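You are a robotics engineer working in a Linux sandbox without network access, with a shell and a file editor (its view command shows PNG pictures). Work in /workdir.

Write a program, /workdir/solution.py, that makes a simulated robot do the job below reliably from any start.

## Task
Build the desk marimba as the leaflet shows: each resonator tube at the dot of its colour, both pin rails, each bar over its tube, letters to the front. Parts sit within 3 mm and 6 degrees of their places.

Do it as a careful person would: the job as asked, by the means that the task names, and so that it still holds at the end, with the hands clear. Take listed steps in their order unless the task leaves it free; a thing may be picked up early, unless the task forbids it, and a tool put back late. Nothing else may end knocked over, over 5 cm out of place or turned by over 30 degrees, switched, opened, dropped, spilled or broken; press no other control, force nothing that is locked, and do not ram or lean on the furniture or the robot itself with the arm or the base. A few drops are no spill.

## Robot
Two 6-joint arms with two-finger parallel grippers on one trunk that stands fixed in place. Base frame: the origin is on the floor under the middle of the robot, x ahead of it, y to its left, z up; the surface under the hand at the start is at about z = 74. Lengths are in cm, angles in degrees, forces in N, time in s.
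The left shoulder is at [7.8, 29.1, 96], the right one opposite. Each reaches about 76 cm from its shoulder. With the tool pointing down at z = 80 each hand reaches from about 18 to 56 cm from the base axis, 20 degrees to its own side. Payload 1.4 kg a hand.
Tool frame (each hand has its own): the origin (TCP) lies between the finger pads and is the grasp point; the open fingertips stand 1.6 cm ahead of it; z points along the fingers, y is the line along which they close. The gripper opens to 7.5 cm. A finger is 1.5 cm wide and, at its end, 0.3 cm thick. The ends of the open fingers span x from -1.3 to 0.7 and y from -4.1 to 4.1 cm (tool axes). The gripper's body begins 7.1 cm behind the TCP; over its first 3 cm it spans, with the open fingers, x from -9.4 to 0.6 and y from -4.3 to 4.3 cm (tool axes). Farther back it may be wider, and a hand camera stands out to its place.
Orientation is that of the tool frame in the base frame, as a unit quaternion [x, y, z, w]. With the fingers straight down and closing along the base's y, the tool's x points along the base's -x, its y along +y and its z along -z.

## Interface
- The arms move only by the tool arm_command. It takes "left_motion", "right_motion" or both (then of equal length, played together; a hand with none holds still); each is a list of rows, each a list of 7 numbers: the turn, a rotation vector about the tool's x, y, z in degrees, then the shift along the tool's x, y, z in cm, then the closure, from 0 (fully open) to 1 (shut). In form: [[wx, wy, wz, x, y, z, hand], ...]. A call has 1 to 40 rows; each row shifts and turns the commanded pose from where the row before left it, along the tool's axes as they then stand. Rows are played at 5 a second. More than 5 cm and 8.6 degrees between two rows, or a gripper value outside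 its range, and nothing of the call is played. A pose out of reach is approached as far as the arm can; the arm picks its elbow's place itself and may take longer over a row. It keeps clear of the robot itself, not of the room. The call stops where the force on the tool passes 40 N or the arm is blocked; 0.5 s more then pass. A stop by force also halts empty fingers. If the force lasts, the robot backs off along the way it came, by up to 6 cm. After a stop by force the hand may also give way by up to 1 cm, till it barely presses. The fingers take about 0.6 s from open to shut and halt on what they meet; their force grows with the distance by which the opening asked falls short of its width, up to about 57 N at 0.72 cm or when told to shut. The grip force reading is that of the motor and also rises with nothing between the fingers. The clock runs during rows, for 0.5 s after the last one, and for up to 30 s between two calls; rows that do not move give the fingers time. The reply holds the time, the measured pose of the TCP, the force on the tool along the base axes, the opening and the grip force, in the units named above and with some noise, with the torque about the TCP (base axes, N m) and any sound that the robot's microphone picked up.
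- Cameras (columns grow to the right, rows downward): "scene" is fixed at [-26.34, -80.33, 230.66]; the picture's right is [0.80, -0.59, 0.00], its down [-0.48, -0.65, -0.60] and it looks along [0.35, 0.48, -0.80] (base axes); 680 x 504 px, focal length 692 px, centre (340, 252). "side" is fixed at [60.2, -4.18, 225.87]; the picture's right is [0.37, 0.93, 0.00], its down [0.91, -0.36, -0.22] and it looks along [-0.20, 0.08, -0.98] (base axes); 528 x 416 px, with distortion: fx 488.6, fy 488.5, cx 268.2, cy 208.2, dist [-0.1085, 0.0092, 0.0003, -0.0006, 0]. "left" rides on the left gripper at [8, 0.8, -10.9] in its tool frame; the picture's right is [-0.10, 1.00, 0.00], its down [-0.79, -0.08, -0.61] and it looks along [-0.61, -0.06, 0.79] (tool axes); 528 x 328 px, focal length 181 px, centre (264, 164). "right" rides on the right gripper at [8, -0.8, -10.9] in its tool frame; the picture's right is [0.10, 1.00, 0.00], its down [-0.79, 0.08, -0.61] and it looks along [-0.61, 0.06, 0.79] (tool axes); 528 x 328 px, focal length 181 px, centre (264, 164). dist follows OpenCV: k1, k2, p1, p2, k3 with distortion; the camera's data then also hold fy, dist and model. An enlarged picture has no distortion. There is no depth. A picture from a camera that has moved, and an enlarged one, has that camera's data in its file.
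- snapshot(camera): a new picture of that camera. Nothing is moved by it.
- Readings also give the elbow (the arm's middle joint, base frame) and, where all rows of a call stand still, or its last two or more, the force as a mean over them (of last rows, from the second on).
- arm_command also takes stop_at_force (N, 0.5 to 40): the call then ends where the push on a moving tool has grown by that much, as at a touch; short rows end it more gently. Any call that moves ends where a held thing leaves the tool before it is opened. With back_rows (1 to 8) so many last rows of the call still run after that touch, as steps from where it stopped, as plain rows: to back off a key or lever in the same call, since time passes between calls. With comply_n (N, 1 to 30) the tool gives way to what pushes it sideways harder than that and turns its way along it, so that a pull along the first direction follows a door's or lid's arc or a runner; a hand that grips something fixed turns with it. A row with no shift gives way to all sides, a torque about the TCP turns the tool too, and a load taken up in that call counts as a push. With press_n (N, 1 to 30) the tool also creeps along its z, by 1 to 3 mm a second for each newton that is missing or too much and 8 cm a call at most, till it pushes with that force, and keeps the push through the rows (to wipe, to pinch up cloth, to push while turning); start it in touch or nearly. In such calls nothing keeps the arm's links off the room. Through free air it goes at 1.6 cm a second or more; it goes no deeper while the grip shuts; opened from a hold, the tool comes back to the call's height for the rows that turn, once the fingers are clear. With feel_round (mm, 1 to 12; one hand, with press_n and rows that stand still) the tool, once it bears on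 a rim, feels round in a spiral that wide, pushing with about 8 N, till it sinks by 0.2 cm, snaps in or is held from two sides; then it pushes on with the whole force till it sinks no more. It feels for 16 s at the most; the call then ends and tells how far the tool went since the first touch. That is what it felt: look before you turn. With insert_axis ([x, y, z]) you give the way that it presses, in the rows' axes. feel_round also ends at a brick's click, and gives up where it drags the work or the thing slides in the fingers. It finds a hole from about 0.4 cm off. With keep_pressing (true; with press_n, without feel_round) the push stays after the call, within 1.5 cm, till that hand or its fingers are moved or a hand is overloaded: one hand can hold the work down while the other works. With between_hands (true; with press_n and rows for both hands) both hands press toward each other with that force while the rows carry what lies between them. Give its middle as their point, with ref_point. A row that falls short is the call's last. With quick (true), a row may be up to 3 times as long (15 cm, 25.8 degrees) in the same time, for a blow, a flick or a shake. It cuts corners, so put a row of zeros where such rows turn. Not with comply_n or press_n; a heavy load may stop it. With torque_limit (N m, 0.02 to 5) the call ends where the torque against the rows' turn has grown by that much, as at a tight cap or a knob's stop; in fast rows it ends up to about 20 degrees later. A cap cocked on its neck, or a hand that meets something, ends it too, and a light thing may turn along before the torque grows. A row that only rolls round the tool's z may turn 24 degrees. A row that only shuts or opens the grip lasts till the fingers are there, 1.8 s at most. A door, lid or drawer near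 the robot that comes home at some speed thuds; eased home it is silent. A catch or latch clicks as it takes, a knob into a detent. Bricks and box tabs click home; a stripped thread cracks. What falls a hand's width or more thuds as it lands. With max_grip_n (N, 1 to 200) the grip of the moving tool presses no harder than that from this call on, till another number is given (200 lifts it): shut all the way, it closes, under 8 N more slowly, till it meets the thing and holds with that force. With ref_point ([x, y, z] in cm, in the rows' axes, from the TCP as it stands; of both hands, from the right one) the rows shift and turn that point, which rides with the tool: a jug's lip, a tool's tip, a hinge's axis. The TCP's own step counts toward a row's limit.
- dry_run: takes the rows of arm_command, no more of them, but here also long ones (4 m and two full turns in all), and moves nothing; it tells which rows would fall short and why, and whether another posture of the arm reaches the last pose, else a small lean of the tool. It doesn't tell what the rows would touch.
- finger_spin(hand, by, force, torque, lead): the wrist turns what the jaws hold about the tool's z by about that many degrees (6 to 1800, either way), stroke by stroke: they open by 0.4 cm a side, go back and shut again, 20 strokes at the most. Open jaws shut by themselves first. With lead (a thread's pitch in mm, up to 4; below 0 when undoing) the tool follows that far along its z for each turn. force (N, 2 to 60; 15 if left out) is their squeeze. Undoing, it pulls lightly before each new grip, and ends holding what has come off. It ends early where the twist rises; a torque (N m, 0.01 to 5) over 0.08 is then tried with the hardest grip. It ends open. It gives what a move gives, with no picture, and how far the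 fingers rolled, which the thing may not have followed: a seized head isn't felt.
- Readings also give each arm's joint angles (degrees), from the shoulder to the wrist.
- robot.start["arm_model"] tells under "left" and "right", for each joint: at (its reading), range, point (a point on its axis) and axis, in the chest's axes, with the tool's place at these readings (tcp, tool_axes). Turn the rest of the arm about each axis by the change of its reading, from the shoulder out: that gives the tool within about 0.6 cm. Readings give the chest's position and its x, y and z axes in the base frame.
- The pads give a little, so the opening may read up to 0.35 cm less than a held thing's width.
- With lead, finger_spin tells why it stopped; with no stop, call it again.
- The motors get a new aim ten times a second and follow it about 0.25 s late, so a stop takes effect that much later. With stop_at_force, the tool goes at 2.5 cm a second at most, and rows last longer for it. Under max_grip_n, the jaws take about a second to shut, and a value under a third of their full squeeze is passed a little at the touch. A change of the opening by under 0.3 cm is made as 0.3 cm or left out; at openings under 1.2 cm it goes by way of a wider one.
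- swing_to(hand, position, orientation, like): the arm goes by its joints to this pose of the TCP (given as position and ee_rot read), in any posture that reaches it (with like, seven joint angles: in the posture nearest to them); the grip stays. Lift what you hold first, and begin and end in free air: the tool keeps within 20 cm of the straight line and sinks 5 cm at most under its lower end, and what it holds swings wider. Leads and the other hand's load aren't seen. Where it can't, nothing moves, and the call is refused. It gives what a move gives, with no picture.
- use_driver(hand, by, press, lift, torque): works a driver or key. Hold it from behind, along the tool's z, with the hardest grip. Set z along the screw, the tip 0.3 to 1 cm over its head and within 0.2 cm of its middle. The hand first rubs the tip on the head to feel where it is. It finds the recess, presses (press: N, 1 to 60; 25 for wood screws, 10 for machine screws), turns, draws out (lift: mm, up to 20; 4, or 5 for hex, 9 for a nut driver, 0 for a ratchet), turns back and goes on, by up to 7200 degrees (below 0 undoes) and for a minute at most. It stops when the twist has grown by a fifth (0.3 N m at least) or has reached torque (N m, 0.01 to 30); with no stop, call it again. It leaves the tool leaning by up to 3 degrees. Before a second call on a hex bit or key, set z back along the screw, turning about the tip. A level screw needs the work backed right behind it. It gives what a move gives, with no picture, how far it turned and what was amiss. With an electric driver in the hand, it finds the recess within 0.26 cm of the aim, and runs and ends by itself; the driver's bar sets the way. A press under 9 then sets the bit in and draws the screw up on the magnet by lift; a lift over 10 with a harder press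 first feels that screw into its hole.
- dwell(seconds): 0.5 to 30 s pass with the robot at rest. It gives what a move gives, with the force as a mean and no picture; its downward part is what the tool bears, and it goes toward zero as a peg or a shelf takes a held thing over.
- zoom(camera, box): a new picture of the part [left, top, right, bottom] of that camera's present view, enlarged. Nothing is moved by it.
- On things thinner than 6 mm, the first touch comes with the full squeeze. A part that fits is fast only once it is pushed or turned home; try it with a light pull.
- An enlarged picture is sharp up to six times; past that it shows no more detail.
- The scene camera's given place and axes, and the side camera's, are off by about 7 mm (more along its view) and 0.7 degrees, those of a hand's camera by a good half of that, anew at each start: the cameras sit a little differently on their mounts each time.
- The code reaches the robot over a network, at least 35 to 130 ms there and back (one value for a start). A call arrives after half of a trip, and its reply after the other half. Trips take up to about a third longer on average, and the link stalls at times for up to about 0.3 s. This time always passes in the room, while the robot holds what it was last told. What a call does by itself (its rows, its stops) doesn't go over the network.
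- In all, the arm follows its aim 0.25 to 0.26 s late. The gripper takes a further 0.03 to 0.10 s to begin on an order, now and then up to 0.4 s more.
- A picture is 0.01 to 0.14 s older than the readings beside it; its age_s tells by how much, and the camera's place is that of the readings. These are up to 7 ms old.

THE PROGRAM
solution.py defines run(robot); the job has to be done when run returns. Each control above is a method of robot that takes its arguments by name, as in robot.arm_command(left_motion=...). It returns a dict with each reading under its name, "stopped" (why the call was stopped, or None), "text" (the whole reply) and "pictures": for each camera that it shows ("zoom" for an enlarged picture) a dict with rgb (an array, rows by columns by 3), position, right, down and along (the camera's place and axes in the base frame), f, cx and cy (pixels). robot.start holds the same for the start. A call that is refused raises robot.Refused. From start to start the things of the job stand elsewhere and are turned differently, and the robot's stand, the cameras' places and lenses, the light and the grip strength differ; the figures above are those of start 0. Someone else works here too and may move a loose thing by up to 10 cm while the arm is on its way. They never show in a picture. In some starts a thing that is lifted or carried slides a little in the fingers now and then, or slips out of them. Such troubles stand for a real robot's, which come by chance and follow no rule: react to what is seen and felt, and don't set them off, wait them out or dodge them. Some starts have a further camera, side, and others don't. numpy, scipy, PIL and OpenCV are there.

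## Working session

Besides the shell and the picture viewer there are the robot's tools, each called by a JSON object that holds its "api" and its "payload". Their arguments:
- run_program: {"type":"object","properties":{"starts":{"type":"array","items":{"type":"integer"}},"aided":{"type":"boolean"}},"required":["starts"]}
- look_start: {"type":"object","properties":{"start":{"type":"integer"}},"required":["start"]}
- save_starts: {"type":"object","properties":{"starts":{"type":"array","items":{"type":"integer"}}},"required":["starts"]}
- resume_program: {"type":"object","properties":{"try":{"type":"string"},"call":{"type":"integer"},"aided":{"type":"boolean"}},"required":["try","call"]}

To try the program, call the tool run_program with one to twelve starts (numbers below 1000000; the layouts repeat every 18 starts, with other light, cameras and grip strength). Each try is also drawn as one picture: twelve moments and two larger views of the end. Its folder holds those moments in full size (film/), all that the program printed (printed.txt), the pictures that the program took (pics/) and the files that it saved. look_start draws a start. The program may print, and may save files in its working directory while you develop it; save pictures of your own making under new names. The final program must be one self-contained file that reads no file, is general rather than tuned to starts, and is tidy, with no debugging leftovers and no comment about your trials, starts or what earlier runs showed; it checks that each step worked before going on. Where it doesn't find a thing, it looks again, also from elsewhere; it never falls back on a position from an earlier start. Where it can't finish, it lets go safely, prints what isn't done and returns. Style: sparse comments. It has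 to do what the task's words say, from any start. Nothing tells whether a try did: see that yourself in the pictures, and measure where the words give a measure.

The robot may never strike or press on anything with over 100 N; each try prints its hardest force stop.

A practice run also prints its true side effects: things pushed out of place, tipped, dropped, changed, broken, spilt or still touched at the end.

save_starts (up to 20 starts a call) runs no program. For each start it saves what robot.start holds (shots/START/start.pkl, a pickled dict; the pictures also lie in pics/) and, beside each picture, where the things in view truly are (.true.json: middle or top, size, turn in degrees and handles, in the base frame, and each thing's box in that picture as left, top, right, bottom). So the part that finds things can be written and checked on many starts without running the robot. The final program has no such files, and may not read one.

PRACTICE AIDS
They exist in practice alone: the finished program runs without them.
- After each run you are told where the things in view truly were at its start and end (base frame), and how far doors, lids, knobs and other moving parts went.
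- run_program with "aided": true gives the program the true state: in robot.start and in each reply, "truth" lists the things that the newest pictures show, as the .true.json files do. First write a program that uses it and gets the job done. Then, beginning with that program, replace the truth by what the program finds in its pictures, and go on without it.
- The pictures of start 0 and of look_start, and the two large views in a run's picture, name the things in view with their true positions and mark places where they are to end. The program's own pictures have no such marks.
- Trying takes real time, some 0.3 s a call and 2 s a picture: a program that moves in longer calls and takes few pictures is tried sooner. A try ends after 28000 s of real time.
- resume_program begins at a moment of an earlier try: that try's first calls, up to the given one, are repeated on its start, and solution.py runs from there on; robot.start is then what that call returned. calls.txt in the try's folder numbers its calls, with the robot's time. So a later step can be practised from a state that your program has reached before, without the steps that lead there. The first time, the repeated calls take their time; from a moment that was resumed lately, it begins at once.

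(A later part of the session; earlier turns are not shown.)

{"api": "run_program", "payload": {"starts": [0,7,8,12,1,3,4,6], "aided": true}}

```text
start 0: the program ran to its end; ended at 5679 s after 3618 calls; force stops 3, the hardest at 68 N; side effects: none; picture: runs/017_start0/film.png
truly, at the start (base frame, cm): marimba frame middle [44.8, 10.1, 78.9], turned 86.0 degrees; resonator tube middle [17.8, 45.5, 77.7], turned -97.0 degrees; tone bar middle [39.0, -20.8, 74.7], turned -90.0 degrees; resonator tube middle [32.1, -14.3, 77.2], turned -78.0 degrees; tone bar middle [38.1, 40.0, 74.7], turned -89.0 degrees; resonator tube middle [23.5, 33.5, 76.8], turned -90.0 degrees; tone bar middle [42.7, 45.8, 74.7], turned -88.0 degrees; resonator tube middle [30.9, -30.7, 76.6], turned -103.0 degrees; tone bar middle [39.7, -38.0, 74.7], turned -97.0 degrees; resonator tube middle [21.6, 53.2, 76.3], turned -123.0 degrees; tone bar middle [45.3, -14.0, 74.7], turned -84.0 degrees; resonator tube middle [20.8, -16.0, 76.0], turned -78.0 degrees; tone bar middle [43.2, 55.6, 74.7], turned -77.0 degrees; resonator tube middle [25.9, 45.8, 75.7], turned -69.0 degrees; tone bar middle [35.2, 34.6, 74.7], turned -90.0 degrees; resonator tube middle [19.5, -24.7, 75.6], turned -95.0 degrees
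truly, at the end (base frame, cm): marimba frame middle [46.6, 10.0, 78.9], turned 81.0 degrees; resonator tube middle [39.2, 8.3, 75.6], turned 164.0 degrees; tone bar middle [44.5, -4.3, 84.4], turned 81.0 degrees; resonator tube middle [44.9, -0.2, 79.6], turned -44.0 degrees; tone bar middle [45.2, -0.2, 84.4], turned 82.0 degrees; resonator tube middle [45.6, 3.9, 80.0], turned -127.0 degrees; tone bar middle [45.8, 3.7, 84.4], turned 81.0 degrees; resonator tube middle [46.2, 7.9, 80.1], turned -94.0 degrees; tone bar middle [46.4, 7.9, 84.4], turned 81.0 degrees; resonator tube middle [46.9, 11.9, 80.5], turned 126.0 degrees; tone bar middle [25.3, 8.4, 74.7], turned 2.0 degrees; resonator tube middle [47.7, 16.1, 80.8], turned 117.0 degrees; tone bar middle [47.6, 15.9, 84.4], turned 81.0 degrees; resonator tube middle [48.2, 20.0, 81.0], turned 135.0 degrees; tone bar middle [48.2, 19.9, 84.4], turned 81.0 degrees; resonator tube middle [36.1, 19.5, 75.7], turned -174.0 degrees
red tube: the red tube is not where it was
red tube: the red tube does not go in
red tube: the red tube has shifted in the fingers
red tube: no way to take the red tube to its place
orange tube: the orange tube does not go in
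orange tube: the orange tube does not go in
orange tube: the orange tube does not go in
green tube: the green tube slipped out
teal tube: the teal tube slipped out
blue tube: the blue tube does not go in
blue tube: the blue tube does not go in
blue tube: the blue tube does not go in
blue tube: the blue tube does not go in
pink tube: the pink tube has shifted in the fingers
While letting go: the pink tube slipped out
pink tube: the pink tube does not go in
pink tube: the pink tube does not go in
pink tube: the pink tube has shifted in the fingers
While letting go: the left arm was stopped: stopped in row 9 (left hand): the force on the tool passed its limit at 66 N (the readings are from after the stop); the commanded pose is now the measured one
While letting go: the left arm was stopped: stopped in row 9 (left hand): the force on the tool passed its limit at 62 N (the readings are from after the stop); the commanded pose is now the measured one
While letting go: the left arm was stopped: stopped in row 9 (left hand): the force on the tool passed its limit at 68 N (the readings are from after the stop); the commanded pose is now the measured one
pink tube: the pink tube is not where it was
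front rail: the front rail does not go in
rear rail: the rear rail slipped out
rear rail: the rear rail does not go in
rear rail: the rear rail does not go in
red bar: the red bar does not go in
red bar: the red bar does not go in
red bar: the red bar does not go in
red bar: the red bar does not go in
yellow bar: the yellow bar does not go in
yellow bar: the yellow bar does not go in
yellow bar: the yellow bar does not go in
green bar: the green bar does not go in
green bar: the green bar does not go in
green bar: the green bar does not go in
green bar: the green bar does not go in
teal bar: the teal bar slipped out
teal bar: the teal bar does not go in
teal bar: the teal bar does not go in
teal bar: the teal bar does not go in
teal bar: the teal bar does not go in
blue bar: the blue bar slipped out
purple bar: the purple bar does not go in
Not in place: red tube, pink tube, yellow bar, teal bar

start 7: the program ran to its end; ended at 6684 s after 4757 calls; force stops 7, the hardest at 46 N; side effects: none; picture: runs/017_start7/film.png
truly, at the start (base frame, cm): marimba frame middle [37.7, 1.0, 78.9], turned -90.0 degrees; resonator tube middle [23.0, 37.0, 77.7], turned -105.0 degrees; tone bar middle [47.7, -30.3, 74.7], turned -95.0 degrees; resonator tube middle [29.6, -30.0, 77.2], turned -83.0 degrees; tone bar middle [45.9, 28.9, 74.7], turned -91.0 degrees; resonator tube middle [22.2, 23.5, 76.8], turned -102.0 degrees; tone bar middle [38.8, 35.4, 74.7], turned -88.0 degrees; resonator tube middle [22.3, -44.4, 76.6], turned -77.0 degrees; tone bar middle [36.6, -44.2, 74.7], turned -99.0 degrees; resonator tube middle [19.3, 45.9, 76.3], turned -60.0 degrees; tone bar middle [36.7, -22.9, 74.7], turned -89.0 degrees; resonator tube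 middle [18.5, -24.2, 76.0], turned -95.0 degrees; tone bar middle [41.1, 46.4, 74.7], turned -122.0 degrees; resonator tube middle [24.6, 30.2, 75.7], turned -125.0 degrees; tone bar middle [38.6, 23.3, 74.7], turned -91.0 degrees; resonator tube middle [21.1, -38.1, 75.6], turned -65.0 degrees
truly, at the end (base frame, cm): marimba frame middle [37.6, 1.0, 78.9], turned -90.0 degrees; resonator tube middle [37.5, 15.3, 79.1], turned 30.0 degrees; tone bar middle [37.5, 15.7, 83.8], turned -87.0 degrees; resonator tube middle [37.5, 11.2, 79.6], turned 43.0 degrees; tone bar middle [37.5, 11.2, 83.8], turned -89.0 degrees; resonator tube middle [30.0, -6.4, 75.7], turned -154.0 degrees; tone bar middle [39.2, 36.0, 74.7], turned -88.0 degrees; resonator tube middle [37.5, 3.1, 80.1], turned 31.0 degrees; tone bar middle [37.5, 3.2, 83.8], turned -88.0 degrees; resonator tube middle [34.4, 54.2, 75.6], turned 139.0 degrees; tone bar middle [38.6, -22.8, 74.7], turned -92.0 degrees; resonator tube middle [29.0, 1.1, 76.0], turned -115.0 degrees; tone bar middle [47.3, -5.3, 78.8], turned -89.0 degrees; resonator tube middle [37.6, -9.2, 81.0], turned -61.0 degrees; tone bar middle [35.9, -29.9, 74.7], turned -87.0 degrees; resonator tube middle [37.6, -13.4, 81.2], turned -23.0 degrees
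 readings are from after the stop); the commanded pose is now the measured one
yellow bar: the yellow bar slipped out
yellow bar: no way to take the yellow bar to its place
teal bar: the teal bar has shifted in the fingers
While letting go: the right arm was stopped: stopped in row 5 (right hand): the force on the tool passed its limit at 40 N (the readings are from after the stop); the commanded pose is now the measured one
While letting go: the right arm was stopped: stopped in row 4 (right hand): the force on the tool passed its limit at 40 N (the readings are from after the stop); the commanded pose is now the measured one
While letting go: the right arm was stopped: stopped in row 8 (right hand): the force on the tool passed its limit at 40 N (the readings are from after the stop); the commanded pose is now the measured one
teal bar: the teal bar has shifted in the fingers
teal bar: the teal bar does not go in
teal bar: the teal bar has shifted in the fingers
teal bar: the teal bar has shifted in the fingers
blue bar: the blue bar does not go in
blue bar: the blue bar has shifted in the fingers
blue bar: the blue bar has shifted in the fingers
blue bar: the blue bar has shifted in the fingers
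blue bar: no way to take the blue bar to its place
purple bar: the purple bar slipped out
purple bar: the purple bar has shifted in the fingers
purple bar: the purple bar has shifted in the fingers
purple bar: the purple bar has shifted in the fingers
purple bar: the purple bar does not go in
pink bar: the pink bar has shifted in the fingers
pink bar: the pink bar does not go in
pink bar: the pink bar has shifted in the fingers
pink bar: the pink bar has shifted in the fingers
pink bar: the pink bar does not go in
While letting go: the right arm was stopped: stopped in row 8 (right hand): the force on the tool passed its limit at 42 N (the readings are from after the stop); the commanded pose is now the measured one
While letting go: the right arm was stopped: stopped in row 8 (right hand): the force on the tool passed its limit at 46 N (the readings are from after the stop); the commanded pose is now the measured one
While letting go: the right arm was stopped: stopped in row 8 (right hand): the force on the tool passed its limit at 42 N (the readings are from after the stop); the commanded pose is now the measured one
Not in place: yellow tube, teal tube, blue tube, rear rail, red bar, orange bar, yellow bar, green bar, teal bar, blue bar, purple bar, pink bar

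start 8: the program ran to its end; ended at 8435 s after 4874 calls; force stops 1, the hardest at 40 N; side effects: none; picture: runs/017_start8/film.png
truly, at the start (base frame, cm): marimba frame middle [47.2, 15.8, 78.9], turned -98.0 degrees; resonator tube middle [34.9, 58.1, 77.7], turned -112.0 degrees; tone bar middle [45.6, -16.3, 74.7], turned -92.0 degrees; resonator tube middle [26.8, -15.7, 77.2], turned -102.0 degrees; tone bar middle [54.4, 43.7, 74.7], turned -89.0 degrees; resonator tube middle [25.2, 38.0, 76.8], turned -63.0 degrees; tone bar middle [46.4, 51.9, 74.7], turned -87.0 degrees; resonator tube middle [31.4, -32.7, 76.6], turned -68.0 degrees; tone bar middle [48.3, -28.0, 74.7], turned -87.0 degrees; resonator tube middle [27.8, 56.5, 76.3], turned -81.0 degrees; tone bar middle [47.8, -8.3, 74.7], turned -100.0 degrees; resonator tube middle [22.6, -7.4, 76.0], turned -91.0 degrees; tone bar middle [47.7, 59.5, 74.7], turned -103.0 degrees; resonator tube middle [32.4, 47.6, 75.7], turned -56.0 degrees; tone bar middle [44.5, 38.5, 74.7], turned -90.0 degrees; resonator tube middle [24.1, -24.6, 75.6], turned -74.0 degrees
truly, at the end (base frame, cm): marimba frame middle [47.2, 15.8, 78.9], turned -98.0 degrees; resonator tube middle [49.1, 30.0, 79.1], turned 41.0 degrees; tone bar middle [49.3, 30.3, 83.8], turned -96.0 degrees; resonator tube middle [48.5, 25.9, 79.6], turned -82.0 degrees; tone bar middle [25.8, 6.4, 74.7], turned 177.0 degrees; resonator tube middle [47.9, 21.9, 80.0], turned -152.0 degrees; tone bar middle [48.1, 22.0, 83.8], turned -96.0 degrees; resonator tube middle [47.4, 17.8, 80.1], turned -2.0 degrees; tone bar middle [55.3, 14.0, 79.5], turned -95.0 degrees; resonator tube middle [46.8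, 13.7, 80.5], turned -176.0 degrees; tone bar middle [47.7, -8.2, 74.7], turned -98.0 degrees; resonator tube middle [46.2, 9.8, 80.8], turned -85.0 degrees; tone bar middle [46.4, 10.1, 83.8], turned -94.0 degrees; resonator tube middle [45.6, 5.7, 81.0], turned -174.0 degrees; tone bar middle [45.8, 5.6, 83.8], turned -98.0 degrees; resonator tube middle [45.2, 1.6, 81.2], turned -95.0 degrees
red tube: the red tube slipped out
green tube: the green tube does not go in
blue tube: the blue tube slipped out
blue tube: the blue tube slipped out
blue tube: the blue tube is not where it was
purple tube: the purple tube does not go in
purple tube: the purple tube does not go in
rear rail: the rear rail does not go in
rear rail: the rear rail does not go in
rear rail: the rear rail does not go in
rear rail: the rear rail does not go in
rear rail: the rear rail slipped out
front rail: the front rail is not where it was
front rail: the front rail is not where it was
front rail: the front rail slipped out
front rail: the front rail does not go in
orange bar: the orange bar does not go in
orange bar: the fingers missed the orange bar
orange bar: the orange bar does not go in
yellow bar: the yellow bar slipped out
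yellow bar: the yellow bar is not where it was
yellow bar: the yellow bar does not go in
yellow bar: the yellow bar does not go in
green bar: the green bar does not go in
green bar: the green bar does not go in
green bar: no way to take the green bar to its place
teal bar: the teal bar slipped out
teal bar: no way to take the teal bar to its place
purple bar: the left arm was stopped: stopped in row 1 (left hand): the force on the tool passed its limit at 40 N (the readings are from after the stop); the commanded pose is now the measured one
pink bar: the frame is out of sight
pink bar: the frame is not where it was
pink bar: the frame is not where it was
pink bar: the frame is not where it was
pink bar: the frame is not where it was
Not in place: rear rail, red bar, orange bar, yellow bar, green bar, teal bar, blue bar, purple bar, pink bar

start 12: the program ran to its end; ended at 5894 s after 3625 calls; force stops 5, the hardest at 46 N; side effects: dm bar2 was dropped, not set down; dm bar8 was dropped, not set down; dm rail1 was dropped, not set down; picture: runs/017_start12/film.png
truly, at the start (base frame, cm): marimba frame middle [47.9, -0.7, 78.9], turned -87.0 degrees; resonator tube middle [23.9, 36.3, 77.7], turned -86.0 degrees; tone bar middle [45.5, -31.1, 74.7], turned -85.0 degrees; resonator tube middle [23.0, -22.6, 77.2], turned -80.0 degrees; tone bar middle [44.3, 29.7, 74.7], turned -93.0 degrees; resonator tube middle [30.0, 22.8, 76.8], turned -70.0 degrees; tone bar middle [42.7, 35.8, 74.7], turned -91.0 degrees; resonator tube middle [33.4, -44.5, 76.6], turned -70.0 degrees; tone bar middle [47.6, -45.3, 74.7], turned -103.0 degrees; resonator tube middle [32.3, 42.2, 76.3], turned -79.0 degrees; tone bar middle [50.0, -23.3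, 74.7], turned -89.0 degrees; resonator tube middle [35.4, -20.7, 76.0], turned -106.0 degrees; tone bar middle [45.9, 43.7, 74.7], turned -86.0 degrees; resonator tube middle [26.7, 29.5, 75.7], turned -114.0 degrees; tone bar middle [48.6, 23.8, 74.7], turned -93.0 degrees; resonator tube middle [30.4, -38.0, 75.6], turned -83.0 degrees
truly, at the end (base frame, cm): marimba frame middle [47.9, -0.7, 78.9], turned -87.0 degrees; resonator tube middle [26.7, 38.6, 75.7], turned 150.0 degrees; tone bar middle [27.8, 21.8, 75.4], turned -6.0 degrees; resonator tube middle [47.5, 9.6, 79.6], turned -11.0 degrees; tone bar middle [46.7, 9.8, 83.7], turned -87.0 degrees; resonator tube middle [47.6, 5.4, 80.0], turned -84.0 degrees; tone bar middle [47.6, 5.7, 83.5], turned -90.0 degrees; resonator tube middle [47.7, 1.4, 80.1], turned -13.0 degrees; tone bar middle [47.4, 1.6, 83.5], turned -86.0 degrees; resonator tube middle [48.0, -2.8, 80.5], turned -162.0 degrees; tone bar middle [47.2, -2.0, 83.5], turned -86.0 degrees; resonator tube middle [48.2, -6.9, 80.8], turned -27.0 degrees; tone bar middle [48.1, -7.4, 83.5], turned -88.0 degrees; resonator tube middle [48.5, -11.0, 81.0], turned 132.0 degrees; tone bar middle [56.8, 10.3, 78.8], turned -86.0 degrees; resonator tube middle [48.7, -15.1, 81.2], turned 32.0 degrees
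red tube: the red tube slipped out
red tube: no way to take the red tube to its place
green tube: the green tube slipped out
blue tube: the blue tube does not go in
blue tube: the blue tube does not go in
blue tube: the blue tube does not go in
rear rail: the rear rail does not go in
rear rail: the rear rail does not go in
rear rail: the rear rail is not where it was
rear rail: the rear rail is not where it was
rear rail: the rear rail is not where it was
front rail: the front rail is not where it was
front rail: the front rail is not where it was
front rail: the front rail slipped out
front rail: the front rail does not go in
front rail: the front rail does not go in
red bar: the left arm was stopped: stopped in row 4 (left hand): the force on the tool passed its limit at 40 N (the readings are from after the stop); the commanded pose is now the measured one
red bar: the left arm was stopped: stopped in row 4 (left hand): the force on the tool passed its limit at 46 N (the readings are from after the stop); the commanded pose is now the measured one
red bar: the left arm was stopped: stopped in row 4 (left hand): the force on the tool passed its limit at 40 N (the readings are from after the stop); the commanded pose is now the measured one
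red bar: the left arm was stopped: stopped in row 4 (left hand): the force on the tool passed its limit at 40 N (the readings are from after the stop); the commanded pose is now the measured one
red bar: the left arm was stopped: stopped in row 4 (left hand): the force on the tool passed its limit at 40 N (the readings are from after the stop); the commanded pose is now the measured one
orange bar: the orange bar slipped out
teal bar: no way to take the teal bar to its place
blue bar: the blue bar is not where it was
blue bar: the blue bar is not where it was
blue bar: the blue bar is not where it was
blue bar: the blue bar is not where it was
purple bar: the purple bar is not where it was
pink bar: the pink bar slipped out
pink bar: the frame is not where it was
pink bar: the frame is not where it was
pink bar: the frame is not where it was
pink bar: the pink bar slipped out
Not in place: red tube, rear rail, front rail, red bar, orange bar, yellow bar, green bar, teal bar, blue bar, purple bar, pink bar

start 1: the program ran to its end; ended at 2724 s after 1825 calls; force stops 1, the hardest at 40 N; side effects: none; picture: runs/017_start1/film.png
truly, at the start (base frame, cm): marimba frame middle [47.0, 4.7, 78.9], turned -93.0 degrees; resonator tube middle [34.9, 47.9, 77.7], turned -92.0 degrees; tone bar middle [45.9, -26.4, 74.7], turned -86.0 degrees; resonator tube middle [22.9, -17.6, 77.2], turned -100.0 degrees; tone bar middle [46.2, 33.7, 74.7], turned -89.0 degrees; resonator tube middle [25.4, 28.5, 76.8], turned -107.0 degrees; tone bar middle [47.2, 41.1, 74.7], turned -90.0 degrees; resonator tube middle [23.8, -41.7, 76.6], turned -65.0 degrees; tone bar middle [44.8, -41.0, 74.7], turned -79.0 degrees; resonator tube middle [30.8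, 40.6, 76.3], turned -75.0 degrees; tone bar middle [44.2, -18.5, 74.7], turned -95.0 degrees; resonator tube middle [31.2, -21.3, 76.0], turned -74.0 degrees; tone bar middle [48.3, 48.2, 74.7], turned -87.0 degrees; resonator tube middle [32.7, 28.0, 75.7], turned -100.0 degrees; tone bar middle [44.5, 28.5, 74.7], turned -90.0 degrees; resonator tube middle [26.8, -34.7, 75.6], turned -102.0 degrees
truly, at the end (base frame, cm): marimba frame middle [47.0, 4.7, 78.9], turned -93.0 degrees; resonator tube middle [47.6, 19.1, 79.1], turned 175.0 degrees; tone bar middle [29.7, 3.6, 74.7], turned -151.0 degrees; resonator tube middle [47.5, 15.0, 79.6], turned -108.0 degrees; tone bar middle [47.6, 15.1, 84.4], turned -93.0 degrees; resonator tube middle [47.1, 10.7, 80.0], turned -108.0 degrees; tone bar middle [47.3, 11.0, 84.4], turned -93.0 degrees; resonator tube middle [47.2, 6.8, 80.1], turned 108.0 degrees; tone bar middle [47.2, 6.8, 84.4], turned -92.0 degrees; resonator tube middle [46.8, 2.7, 80.5], turned -144.0 degrees; tone bar middle [46.9, 2.8, 84.4], turned -93.0 degrees; resonator tube middle [33.4, 16.4, 75.7], turned -72.0 degrees; tone bar middle [46.7, -1.3, 84.4], turned -93.0 degrees; tone bar middle [46.5, -5.4, 84.4], turned -93.0 degrees; resonator tube middle [46.2, -9.6, 81.2], turned 28.0 degrees; tone bar middle [46.3, -9.6, 84.4], turned -92.0 degrees
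orange tube: the orange tube does not go in
blue tube: the blue tube slipped out
blue tube: the right arm was stopped: stopped in row 1 (right hand): the force on the tool passed its limit at 40 N (the readings are from after the stop); the commanded pose is now the measured one
blue tube: no way to take the blue tube to its place
purple tube: the purple tube slipped out
purple tube: the purple tube does not go in
rear rail: the rear rail does not go in
front rail: the front rail slipped out
red bar: the red bar does not go in
red bar: the red bar does not go in
red bar: the red bar does not go in
red bar: the red bar does not go in
red bar: the red bar does not go in
orange bar: the orange bar slipped out
orange bar: the orange bar does not go in
yellow bar: the yellow bar slipped out
purple bar: the purple bar does not go in
Not in place: blue tube, red bar

start 3: the program ran to its end; ended at 4129 s after 3094 calls; force stops 2, the hardest at 41 N; side effects: none; picture: runs/017_start3/film.png
truly, at the start (base frame, cm): marimba frame middle [50.0, 16.1, 78.9], turned -88.0 degrees; resonator tube middle [22.8, 53.1, 77.7], turned -99.0 degrees; tone bar middle [43.5, -16.2, 74.7], turned -90.0 degrees; resonator tube middle [27.3, -15.2, 77.2], turned -88.0 degrees; tone bar middle [46.7, 45.2, 74.7], turned -92.0 degrees; resonator tube middle [29.1, 37.0, 76.8], turned -99.0 degrees; tone bar middle [44.4, 51.6, 74.7], turned -87.0 degrees; resonator tube middle [24.0, -32.0, 76.6], turned -92.0 degrees; tone bar middle [43.2, -29.0, 74.7], turned -100.0 degrees; resonator tube middle [38.4, 58.1, 76.3], turned -64.0 degrees; tone bar middle [50.0, -10.1, 74.7], turned -96.0 degrees; resonator tube middle [27.0, -8.4, 76.0], turned -98.0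 degrees; tone bar middle [51.3, 58.6, 74.7], turned -98.0 degrees; resonator tube middle [25.1, 45.4, 75.7], turned -80.0 degrees; tone bar middle [44.5, 38.5, 74.7], turned -90.0 degrees; resonator tube middle [27.1, -23.7, 75.6], turned -77.0 degrees
truly, at the end (base frame, cm): marimba frame middle [50.0, 16.1, 78.9], turned -88.0 degrees; resonator tube middle [31.1, 44.5, 77.7], turned 136.0 degrees; tone bar middle [49.4, 29.9, 82.1], turned -88.0 degrees; resonator tube middle [49.7, 26.4, 79.6], turned -14.0 degrees; tone bar middle [46.7, 45.2, 74.7], turned -92.0 degrees; resonator tube middle [49.9, 22.3, 80.0], turned -177.0 degrees; tone bar middle [49.1, 21.4, 83.5], turned -88.0 degrees; resonator tube middle [49.9, 18.2, 80.1], turned -94.0 degrees; tone bar middle [43.2, -29.0, 74.7], turned -100.0 degrees; resonator tube middle [50.1, 14.1, 80.5], turned -146.0 degrees; tone bar middle [32.1, 6.9, 77.5], turned 59.0 degrees; resonator tube middle [50.3, 9.9, 80.8], turned 109.0 degrees; tone bar middle [56.4, 42.2, 75.7], turned 91.0 degrees; resonator tube middle [50.3, 6.0, 81.0], turned 147.0 degrees; tone bar middle [50.3, 5.5, 83.5], turned -88.0 degrees; resonator tube middle [50.6, 1.7, 81.2], turned -96.0 degrees
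red tube: the red tube slipped out
While looking round: the left arm fell short
red tube: the left arm fell short
blue tube: the blue tube slipped out
rear rail: the rear rail does not go in
rear rail: the rear rail does not go in
rear rail: the rear rail does not go in
rear rail: the rear rail does not go in
front rail: the front rail slipped out
front rail: the front rail is not where it was
front rail: the front rail is not where it was
front rail: the front rail is not where it was
front rail: the front rail is not where it was
red bar: the right arm was stopped: stopped in row 14 (right hand): the force on the tool passed its limit at 41 N (the readings are from after the stop); the commanded pose is now the measured one
red bar: the left arm was stopped: stopped in row 1 (left hand): the force on the tool passed its limit at 40 N (the readings are from after the stop); the commanded pose is now the measured one
orange bar: no way to take the orange bar to its place
green bar: no way to take the green bar to its place
teal bar: the teal bar slipped out
teal bar: the teal bar is not where it was
teal bar: the teal bar is not where it was
teal bar: the teal bar is not where it was
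teal bar: the teal bar is not where it was
blue bar: the blue bar slipped out
blue bar: no way to take the blue bar to its place
purple bar: the purple bar is not where it was
pink bar: no way to take the pink bar to its place
Not in place: red tube, rear rail, front rail, red bar, orange bar, yellow bar, green bar, teal bar, blue bar, purple bar, pink bar

start 4: the program ran to its end; ended at 6584 s after 3899 calls; force stops 11, the hardest at 52 N; side effects: none; picture: runs/017_start4/film.png
truly, at the start (base frame, cm): marimba frame middle [42.2, 9.0, 78.9], turned -82.0 degrees; resonator tube middle [22.9, 45.8, 77.7], turned -59.0 degrees; tone bar middle [43.2, -22.4, 74.7], turned -90.0 degrees; resonator tube middle [29.2, -20.8, 77.2], turned -97.0 degrees; tone bar middle [37.7, 39.2, 74.7], turned -86.0 degrees; resonator tube middle [18.1, 35.3, 76.8], turned -88.0 degrees; tone bar middle [41.2, 46.9, 74.7], turned -92.0 degrees; resonator tube middle [24.4, -35.5, 76.6], turned -111.0 degrees; tone bar middle [41.1, -36.2, 74.7], turned -117.0 degrees; resonator tube middle [22.8, 54.7, 76.3], turned -76.0 degrees; tone bar middle [45.0, -15.1, 74.7], turned -89.0 degrees; resonator tube middle [23.1, -14.8, 76.0], turned -99.0 degrees; tone bar middle [40.1, 55.9, 74.7], turned -97.0 degrees; resonator tube middle [23.9, 39.4, 75.7], turned -91.0 degrees; tone bar middle [35.3, 32.3, 74.7], turned -90.0 degrees; resonator tube middle [21.8, -28.5, 75.6], turned -102.0 degrees
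truly, at the end (base frame, cm): marimba frame middle [42.2, 9.0, 78.9], turned -82.0 degrees; resonator tube middle [40.3, 23.3, 79.1], turned -142.0 degrees; tone bar middle [40.4, 23.6, 83.8], turned -80.0 degrees; resonator tube middle [40.9, 19.2, 79.6], turned -85.0 degrees; tone bar middle [36.9, 37.9, 74.7], turned -86.0 degrees; resonator tube middle [41.4, 15.3, 80.0], turned -101.0 degrees; tone bar middle [32.0, 49.5, 74.7], turned -93.0 degrees; resonator tube middle [41.9, 11.0, 80.1], turned 66.0 degrees; tone bar middle [41.9, 11.6, 83.8], turned -77.0 degrees; resonator tube middle [32.1, 61.8, 76.3], turned -14.0 degrees; tone bar middle [40.5, -17.1, 74.7], turned -89.0 degrees; resonator tube middle [43.0, 2.9, 80.8], turned -75.0 degrees; tone bar middle [43.1, 3.0, 83.8], turned -80.0 degrees; resonator tube middle [43.5, -1.1, 81.0], turned 125.0 degrees; tone bar middle [35.3, 32.3, 74.7], turned -90.0 degrees; resonator tube middle [44.0, -5.1, 81.2], turned -3.0 degrees
ange bar: the left arm was stopped: stopped in row 8 (left hand): the force on the tool passed its limit at 45 N (the readings are from after the stop); the commanded pose is now the measured one
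While letting go: the left arm was stopped: stopped in row 9 (left hand): the force on the tool passed its limit at 52 N (the readings are from after the stop); the commanded pose is now the measured one
orange bar: the left arm was stopped: stopped in row 5 (left hand): the force on the tool passed its limit at 46 N (the readings are from after the stop); the commanded pose is now the measured one
While letting go: the left arm was stopped: stopped in row 5 (left hand): the force on the tool passed its limit at 47 N (the readings are from after the stop); the commanded pose is now the measured one
orange bar: the left arm was stopped: stopped in row 8 (left hand): the force on the tool passed its limit at 42 N (the readings are from after the stop); the commanded pose is now the measured one
While letting go: the left arm was stopped: stopped in row 8 (left hand): the force on the tool passed its limit at 44 N (the readings are from after the stop); the commanded pose is now the measured one
orange bar: the left arm was stopped: stopped in row 5 (left hand): the force on the tool passed its limit at 43 N (the readings are from after the stop); the commanded pose is now the measured one
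While letting go: the left arm was stopped: stopped in row 5 (left hand): the force on the tool passed its limit at 40 N (the readings are from after the stop); the commanded pose is now the measured one
yellow bar: the yellow bar slipped out
yellow bar: the yellow bar does not go in
yellow bar: the yellow bar has shifted in the fingers
yellow bar: the yellow bar has shifted in the fingers
yellow bar: the yellow bar has shifted in the fingers
green bar: the frame is not where it was
teal bar: the teal bar slipped out
teal bar: the teal bar has shifted in the fingers
While letting go: the right arm was stopped: stopped in row 6 (right hand): the force on the tool passed its limit at 46 N (the readings are from after the stop); the commanded pose is now the measured one
teal bar: the teal bar does not go in
teal bar: the teal bar does not go in
teal bar: the teal bar does not go in
purple bar: no way to take the purple bar to its place
pink bar: the pink bar does not go in
Not in place: teal tube, rear rail, orange bar, yellow bar, green bar, teal bar, blue bar, purple bar, pink bar

start 6: the program ran to its end; ended at 8244 s after 4478 calls; force stops 5, the hardest at 61 N; side effects: none; picture: runs/017_start6/film.png
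truly, at the start (base frame, cm): marimba frame middle [44.9, 4.6, 78.9], turned -112.0 degrees; resonator tube middle [23.4, 42.2, 77.7], turned -99.0 degrees; tone bar middle [42.4, -26.5, 74.7], turned -88.0 degrees; resonator tube middle [19.4, -24.8, 77.2], turned -99.0 degrees; tone bar middle [41.0, 34.1, 74.7], turned -89.0 degrees; resonator tube middle [22.7, 29.3, 76.8], turned -73.0 degrees; tone bar middle [40.7, 41.4, 74.7], turned -97.0 degrees; resonator tube middle [24.6, -39.0, 76.6], turned -92.0 degrees; tone bar middle [46.0, -39.5, 74.7], turned -104.0 degrees; resonator tube middle [24.0, 50.9, 76.3], turned -54.0 degrees; tone bar middle [37.9, -20.5, 74.7], turned -86.0 degrees; resonator tube middle [19.6, -19.1, 76.0], turned -104.0 degrees; tone bar middle [43.8, 52.0, 74.7], turned -96.0 degrees; resonator tube middle [17.8, 35.5, 75.7], turned -99.0 degrees; tone bar middle [40.8, 28.1, 74.7], turned -91.0 degrees; resonator tube middle [22.2, -33.0, 75.6], turned -86.0 degrees
truly, at the end (base frame, cm): marimba frame middle [45.1, 4.6, 78.9], turned -112.0 degrees; resonator tube middle [50.6, 18.0, 79.1], turned -37.0 degrees; tone bar middle [40.3, 0.8, 83.1], turned 162.0 degrees; resonator tube middle [49.0, 14.2, 79.6], turned -127.0 degrees; tone bar middle [26.0, 5.3, 74.7], turned 178.0 degrees; resonator tube middle [36.1, 11.5, 76.8], turned -30.0 degrees; tone bar middle [47.4, 10.4, 85.2], turned -111.0 degrees; resonator tube middle [45.8, 6.7, 80.1], turned -99.0 degrees; tone bar middle [29.0, 23.3, 74.7], turned -152.0 degrees; resonator tube middle [44.3, 2.7, 80.5], turned -49.0 degrees; tone bar middle [29.6, -19.1, 74.7], turned -154.0 degrees; resonator tube middle [42.9, -1.0, 80.8], turned -175.0 degrees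; tone bar middle [35.6, 40.7, 74.7], turned -62.0 degrees; resonator tube middle [17.8, 35.5, 75.7], turned -99.0 degrees; tone bar middle [42.3, -7.6, 84.9], turned 67.0 degrees; resonator tube middle [39.8, -8.7, 81.2], turned -82.0 degrees
not go in
teal tube: the teal tube has shifted in the fingers
purple tube: no way to take the purple tube to its place
front rail: the front rail slipped out
red bar: the red bar does not go in
While letting go: the left arm was stopped: stopped in row 8 (left hand): the force on the tool passed its limit at 52 N (the readings are from after the stop); the commanded pose is now the measured one
While letting go: the left arm was stopped: stopped in row 8 (left hand): the force on the tool passed its limit at 61 N (the readings are from after the stop); the commanded pose is now the measured one
While letting go: the left arm was stopped: stopped in row 8 (left hand): the force on the tool passed its limit at 58 N (the readings are from after the stop); the commanded pose is now the measured one
orange bar: the frame is not where it was
orange bar: the orange bar does not go in
orange bar: the orange bar does not go in
orange bar: the orange bar does not go in
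orange bar: the orange bar does not go in
yellow bar: the yellow bar slipped out
yellow bar: the yellow bar does not go in
yellow bar: the yellow bar has shifted in the fingers
While letting go: the left arm was stopped: stopped in row 6 (left hand): the force on the tool passed its limit at 40 N (the readings are from after the stop); the commanded pose is now the measured one
yellow bar: the yellow bar does not go in
yellow bar: the yellow bar does not go in
teal bar: the frame is out of sight
teal bar: the frame is not where it was
teal bar: the frame is out of sight
teal bar: the teal bar is not where it was
teal bar: the teal bar does not go in
blue bar: the frame is not where it was
blue bar: the frame is not where it was
blue bar: the blue bar does not go in
blue bar: the frame is out of sight
blue bar: the frame is not where it was
purple bar: the purple bar slipped out
purple bar: the purple bar is not where it was
purple bar: the purple bar does not go in
purple bar: the purple bar does not go in
purple bar: the purple bar does not go in
pink bar: the pink bar has shifted in the fingers
pink bar: the pink bar does not go in
pink bar: the right arm was stopped: stopped in row 1 (right hand): the force on the tool passed its limit at 40 N (the readings are from after the stop); the commanded pose is now the measured one
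pink bar: no way to take the pink bar to its place
Not in place: yellow tube, purple tube, red bar, orange bar, yellow bar, green bar, teal bar, blue bar, purple bar, pink bar
```

```bash
cd /workdir; dev/lg 17_1 0 260 170 | grep -v observe | sed -n 1,110p
```

```text
1 travel left (33.5 23.0 98.0 y-0 t30 r0) off [-.24 -.06 -.06] [-17. -15. 119. 47. 8. -15.]
4 travel left (23.0 23.0 98.0 y-0 t-12 r0) off [.38 .29 -.18] [-16. -1. 108. 82. -2. -15.]
7 travel left (29.8 31.0 98.0 y-0 t15 r0) off [-.44 -.28 .02] [2. -11. 114. 64. -1. 1.]
10 travel left (26.0 38.0 98.0 y-0 t-0 r0) off [.44 -.01 -.18] [18. -4. 108. 74. -. 18.]
12 mount left 7.5 [-.15 -.05 .06] [149.5 141.5 116.5]
13 travel right (33.5 -23.0 98.0 y-0 t30 r0) off [-.24 .26 .02] [17. -14. 119. 47. -8. 16.]
16 travel right (23.0 -23.0 98.0 y-0 t-12 r0) off [.41 -.34 -.22] [16. -. 108. 82. 2. 15.]
19 travel right (29.8 -31.0 98.0 y-0 t15 r0) off [-.42 .26 .08] [-2. -12. 114. 64. 1. -2.]
22 travel right (26.0 -38.0 98.0 y-0 t-0 r0) off [.41 -.15 -.2] [-18. -4. 108. 74. -. -18.]
24 mount right 7.5 [.23 -.25 .05] [226.25 222.75 186.25]
25 travel left (26.0 38.0 98.0 y-0 t-0 r0) off [.01 -.09 .03] [18. -3. 108. 76. -. 18.]
28 missed orange tube
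28 missed green tube
28 missed blue tube
28 missed pink tube
28 missed red bar
28 missed green bar
28 missed teal bar
28 missed blue bar
28 missed pink bar
29 travel right (26.0 -38.0 98.0 y-0 t-0 r0) off [.02 -.05 .03] [-18. -3. 108. 76. -. -18.]
32 missed front rail
32 missed blue bar
33 travel left (26.0 12.0 98.0 y-0 t-0 r0) off [-.43 .54 -.05] [-36. 5. 100. 74. -1. -35.]
37 travel left (26.0 38.0 98.0 y-0 t-0 r0) off [-.34 -.37 -.27] [19. -5. 111. 73. -1. 17.]
38 travel right (26.0 -12.0 98.0 y-0 t-0 r0) off [-.53 . .18] [37. 5. 101. 74. 1. 36.]
42 travel right (26.0 -38.0 98.0 y-0 t-0 r0) off [-.24 .16 -.2] [-18. -6. 112. 71. . -17.]
43 travel left (41.0 37.0 97.0 y-0 t8 r0) off [.11 .26 .43] [12. 20. 83. 68. -4. 12.]
47 travel left (26.0 38.0 98.0 y-0 t-0 r0) off [.16 -.32 -.16] [19. -4. 110. 73. -3. 18.]
48 travel right (41.0 -37.0 97.0 y-0 t8 r0) off [-.09 -.13 .34] [-11. 18. 86. 66. 2. -12.]
51 map frame (47.9 4.5 74.0 y-93 t-0 r0); red tube (35.1 47.9 74.0 y-13 t-0 r0); orange tube (23.0 -16.7 74.0 y73 t-0 r0); yellow tube (25.2 28.2 74.0 y-46 t-0 r0); green
51 ===== red tube
51 plan red tube 0 left (34.9 47.8 81.6 y32 t10 r0) total .8 here .3 end .5
52 travel right (26.0 -38.0 98.0 y-0 t-0 r0) off [.47 .41 -.12] [-18. -5. 111. 71. 1. -17.]
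53 travel left (34.9 47.8 89.6 y32 t10 r0) off [-.36 -.02 .1] [33. 16. 105. 48. -2. 1.]
54 pick 4.0 off [.65 .81 -6.39] [.05 -.98 -1.12] change [-.66 .52 .12] [. -. .01]
56 pick 1.7 off [-.19 .06 -2.14] [-.03 .26 .12] change [-.63 .53 .11] [. . .]
58 pick 1.7 off [.05 -.02 .06] [-.13 .02 .48] change [-.58 .55 .1] [.01 . .08]
60 at [.01 -. .03] [-.9 .4 1.2]
61 gap 3.46 [-.9 -.8 1.2]
63 grip 1.00/56 [-.98 .04 -.] [.04 -.1 -.05]
63 destination direct -1.4 best .5
64 travel left (48.8 19.1 94.8 y-63 t11 r-0) off [-.02 .01 .28] [-15. 38. 60. 73. -10. 47.]
67 grip .92/72 [.03 -. -.] [-.01 . .]
67 offsets .74/416 [-.1 -.3 1.55] [-.71 .1 -1.51] [-.2 -.2 .8]
71 grip .89/72 [-.01 -.01 .] [-. . -.]
71 offsets .71/432 [.08 -.02 .29] [-.04 -.33 -.04] [-.2 .1 -.4]
73 grip .95/72 [.01 -.01 .] [-. -.01 .01]
73 offsets .72/413 [. -.06 -.98] [-.06 -.33 .12] [1.5 -.9 .1]
75 grip .89/69 [-.05 .03 -.] [. -.04 .03]
75 offsets .71/412 [. .01 -2.22] [.3 .05 .15] [-.4 -.4 .5]
77 grip .90/58 [-.02 -. .] [. -.03 .02]
77 offsets .70/398 [.01 .06 -3.7] [.34 .09 .11] [-.8 .3 1.1]
79 grip 1.00/53 [. -.03 -.] [-. -.01 .01]
79 offsets .69/378 [.01 -.04 -5.35] [-.08 -.45 .1] [.5 .8 .1]
81 grip 1.00/53 [-.03 .01 -.] [-. .01 -.01]
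81 offsets .69/358 [-.05 -.03 -5.63] [-.44 .28 .] [2.4 -.3 8.5]
84 sits red tube 1.00/60 1 [. -.06 -.12]
84 ===== red tube seated
84 ===== orange tube
84 plan orange tube 0 left (22.8 -16.5 80.7 y-47 t10 r-0) total 1.1 here .7 end .4
85 travel left (22.7 -16.3 88.8 y-47 t10 r-0) off [-.14 -.18 .88] [-69. 55. 43. 71. 1. -21.]
86 missed blue tube
86 missed pink bar
86 pick 4.0 off [-.07 -1.92 -7.08] [.5 .03 4.11] change [-1.15 -1.48 .2] [.87 . 4.94]
88 missed blue tube
88 missed pink tube
88 pick 1.7 off [-.08 -1.22 -2.31] [.32 -.4 1.01] change [-1.09 -1.85 .19] [.87 . 4.93]
90 missed pink tube
90 pick 1.7 off [.05 .23 -.01] [.15 -.31 .36] change [-1.12 -1.84 .2] [.89 -. 5.04]
92 at [-.05 .05 .22] [-.4 1.7 .]
93 gap 3.36 [-.7 .5 .1]
95 grip 1.00/50 [-.12 .03 .] [.02 . .13]
95 destination direct .1 best .4
96 travel left (47.5 14.6 93.7 y-32 t10 r-0) off [.4 -.09 .86] [-20. 39. 60. 69. -5. 11.]
100 grip .83/73 [-.21 -.04 .] [.01 -.06 .04]
100 offsets .89/775 [.03 -.05 1.48] [.2 .19 -.31] [-.3 .4 1.7]
104 grip .92/71 [-.18 -.05 .] [.01 -.03 .01]
104 offsets .90/787 [.03 -.16 .17] [-.5 -.08 -.24] [-2.7 1.5 -.3]
108 grip .89/72 [-.17 -.05 .] [. -.03 .01]
108 offsets .90/776 [.03 -.04 .3] [-.32 -.06 -.11] [-1.8 -.1 -.4]
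110 grip .97/68 [.02 -.05 -.] [. -. .01]
110 offsets .90/777 [-.02 -.2 -.13] [-.18 -.06 .06] [1. .4 13.4]
110 BLOCKED
114 grip .94/72 [-.09 -.04 .] [. -.01 .]
114 offsets .90/778 [.01 -.04 .08] [-.17 -.1 .08] [.2 -.3 .1]
116 grip .94/67 [.04 -.03 -.] [. . -.]
116 offsets .89/785 [-.02 -.13 -.13] [-.03 -.09 .1] [.1 .3 14.4]
116 BLOCKED
120 grip .91/72 [.04 -.03 -.] [. .01 -.01]
120 offsets .89/787 [.02 .1 -.01] [-.25 -.18 .05] [-1.3 .8 -.3]
122 grip .98/67 [.02 -.02 -.] [. -. .]
122 offsets .90/779 [.02 .1 -.13] [.29 -.02 .18] [1. .1 15.2]
122 BLOCKED
126 grip .91/72 [-.05 -.02 .] [. -. -.]
126 offsets .90/770 [-.06 -.08 .16] [-.22 -.1 -.15] [.7 .3 1.]
128 grip .95/67 [.03 -.01 -.] [. -. .]
128 offsets .91/772 [-.09 -.18 -.14] [.24 .03 -.03] [-.5 -.1 15.3]
128 BLOCKED
133 grip .96/71 [-.1 -.02 .] [. -.01 .]
133 offsets .90/786 [.03 .02 .07] [-.26 -.06 -.05] [1.1 .4 .5]
137 grip .83/72 [.07 -. -.] [. .01 -.]
137 offsets .90/765 [-.09 -.04 .25] [-.01 -.17 .05] [.3 -.4 .4]
141 grip .84/72 [.02 -. .] [. -. .]
141 offsets .90/766 [-.16 -.04 .07] [-.23 -.1 .04] [-.4 .6 .9]
145 grip .86/72 [.02 -.02 -.] [. . -.]
145 offsets .90/767 [-.09 .09 .45] [.06 -.08 .09] [.4 -.7 1.3]
147 grip .94/67 [-.01 .01 -.] [. -. .]
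147 offsets .90/769 [-.15 -.1 -.11] [-.16 -.07 .1] [1.4 -.8 11.9]
147 BLOCKED
```

```bash
cd /workdir; for d in runs/015_start* runs/017_start*; do echo -n "$d: "; grep mount $d/log.txt | sed 's/.*mount \([a-z]*\) [0-9.]* \(\[[^]]*\]\).*/\1\2/' | tr '\n' ' '; awk '/===== .* tube$/{n=$4} /BLOCKED/{b++} /===== .* (seated|FAILED)/{printf "%s%d ",substr($5,1,1),b; b=0}' $d/log.txt; echo; done; diff /tmp/src_015/c_vision.py src/c_vision.py | head -70; diff /tmp/src_015/e_arm.py src/e_arm.py | head -120
```

```text
runs/015_start0: left[-0.43 -0.05 -0.02] right[-0.83  0.85  0.9 ] t0 t0 t0 t0 t0 t0 t0 t0 t0 t0 t0 t0 t0 
runs/015_start12: left[-0.34 -0.53  0.17] right[ 0.08 -0.33 -0.22] t0 t0 t0 t4 t0 t0 t0 t0 r0 r0 r0 r0 r0 r0 
runs/015_start15: left[-0.36  0.09 -0.05] right[-0.07  0.    0.23] t0 t0 t0 t0 t0 t0 t0 t0 r0 r0 b0 b0 b0 b0 b0 b0 b0 b0 b0 
runs/015_start17: left[0.24 0.   0.11] right[-0.31  0.07  0.37] t0 t0 t0 t0 t0 t0 t0 t0 r0 r0 b0 b0 b0 b0 b0 b0 b0 b0 
runs/015_start2: left[ 0.09  0.55 -0.4 ] right[-0.18 -0.16 -0.52] t0 t0 t0 t0 t0 t0 t0 t0 r0 r0 b0 b0 b0 b0 b0 b0 b0 b0 
runs/015_start5: left[-0.31  0.11  0.61] right[-0.43 -0.28  0.5 ] t1 t0 t0 t0 t0 t0 t0 t0 r0 r0 b0 b0 b0 b0 b0 b0 b0 b0 
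runs/015_start7: left[-0.07  0.16 -0.01] right[ 0.06  0.01 -0.27] t0 t0 t0 t0 t0 t0 t0 t0 r0 r0 r0 r0 
runs/015_start8: left[-0.32 -0.12  0.25] right[-0.99 -0.23 -0.94] t2 t0 t0 t0 t0 t0 t0 t0 r0 r0 b0 b0 b0 b0 b0 b0 b0 b0 b0 b0 b0 b0 
runs/017_start0: left[-0.43 -0.05 -0.01] right[ 0.03  0.38 -0.5 ] t6 t18 t0 t0 t0 t24 t0 t13 r6 r12 b24 b0 b22 b27 b24 b0 b6 b0 
runs/017_start1: left[-0.15 -0.05  0.06] right[ 0.23 -0.25  0.05] t0 t8 t0 t0 t0 t0 t6 t0 r6 r5 b30 b6 b0 b0 b0 b0 b6 b0 
runs/017_start12: left[-0.34 -0.54  0.17] right[ 0.07 -0.33 -0.21] t0 t0 t0 t0 t0 t19 t0 t0 r12 r12 b0 b0 b0 b0 b0 b0 b0 b0 
runs/017_start3: left[-0.27 -0.48  0.13] right[-0.22 -0.4   0.85] t0 t0 t2 t0 t2 t0 t1 t0 r24 r0 b0 b0 b0 b0 b0 b0 b0 b0 
runs/017_start4: left[-0.63 -0.33  0.04] right[-0.76  0.18  1.14] t0 t0 t6 t0 t0 t0 t0 t0 r0 r0 b5 b0 b19 b4 b27 b2 b0 b15 
runs/017_start6: left[-0.23 -0.    0.17] right[-0.61  0.19  0.25] t18 t18 t30 t0 t14 t0 t0 t0 r0 r0 b6 b24 b30 b0 b10 b6 b18 b6 
runs/017_start7: left[-0.08  0.15 -0.03] right[ 0.06  0.01 -0.28] t0 t0 t0 t1 t0 t30 t0 t0 r30 r12 b2 b0 b0 b8 b17 b16 b18 b22 
runs/017_start8: left[-0.31 -0.12  0.26] right[-0.98  0.09 -0.03] t0 t0 t1 t6 t0 t0 t16 t0 r24 r6 b6 b15 b24 b17 b0 b2 b4 b0 
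281,282c281,282
<     pulls = unit(rows[:, 3:]) * np.sqrt(worth)[:, None]
<     shares = np.linalg.solve(pulls.T @ pulls + 2 * np.eye(3), pulls[close].T @ pulls[close] + 1.3 * np.eye(3))
---
>     pulls = unit(rows[:, 3:])[:, :2] * np.sqrt(worth)[:, None]
>     shares = np.linalg.solve(pulls.T @ pulls + 2 * np.eye(2), pulls[close].T @ pulls[close] + 1.3 * np.eye(2))
307,308d306
<     if key not in groups:
<         return []
332c330
<         if scores[i, j] < 0.35 or len(poses) == most:
---
>         if scores[i, j] < 0.35 or len(poses) >= most:
337a336,337
>             if 45 < lean(rest) < 135:
>                 poses.append(turned(pose, turn(0, 0, 180), seeds[j]))
58a59,69
>     def margin(self, poses):
>         """Both the true joints and their readings have to stay in range."""
>         return np.minimum(reach_margin(self.hand, poses), reach_margin(self.hand, self.corrected(poses, -1)))
> 
>     def within_reach(self, pose, margin=2):
>         """The pose, moved toward or away from the arm's base as little as is needed to reach it."""
>         out = unit((pose[:3, 3] - ARM_BASE[self.hand]) * (1, 1, 0))
>         shifts = np.arange(-25, 25, 0.25)
>         poses = np.array([shifted(pose, s * out) for s in shifts])
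>         return poses[np.argmax(np.minimum(self.margin(poses), margin) - 0.01 * np.abs(shifts))]
> 
106c117
<         return within_reach(self.hand, shifted(pose, (out, 0, height)), min(2 * room - 2, 2))
---
>         return self.within_reach(shifted(pose, (out, 0, height)), min(2 * room - 2, 2))
110c121,124
<         up, down = (max(0, level - apply(pose, self.outside)[:, 2].min()) for pose in (self.pose, target))
---
>         def lack(pose):
>             return max(0, level - apply(pose, self.outside)[:, 2].min())
> 
>         up = lack(self.pose)
112,113c126,128
<         end = self.over(target, down, 2.2)
<         self.follow(rise[:-1] + crossing(self.hand, rise[-1], end))
---
>         end = self.over(target, lack(target), 2.2)
>         across = [self.within_reach(raised(pose, lack(pose))) for pose in crossing(self.hand, rise[-1], end)]
>         self.follow(rise[:-1] + across)
124c139
<     def shut(self):
---
>     def shut(self, force=40):
126c141
<         self.play([], rest=6, max_grip_n=40)
---
>         self.play([], rest=6, max_grip_n=force)
145,146c160,162
<         for tilt in (30, 15, -12, 0):
<             self.travel(rigid(pointing(0, tilt), self.home[:3, 3] + (tilt / 4, 0, 0)), TABLE + 18)
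---
>         for tilt, inward in ((30, 15), (-12, 15), (15, 7), (0, 0)):
>             place = self.home[:3, 3] + (tilt / 4, -SIDE[self.hand] * inward, 0)
>             self.travel(rigid(pointing(0, tilt), place), TABLE + 18)
157c173
<         _, labels = cv2.connectedComponents((light < 0.55 * np.percentile(light, 75)).astype(np.uint8))
---
>         _, labels = cv2.connectedComponents((light < np.percentile(light, (8, 60)) @ (0.6, 0.4)).astype(np.uint8))
167c183
<         if norm(place - self.mount[:3, 3]) < 1.5:
---
>         if norm(place - self.mount[:3, 3]) < 1.3:
```

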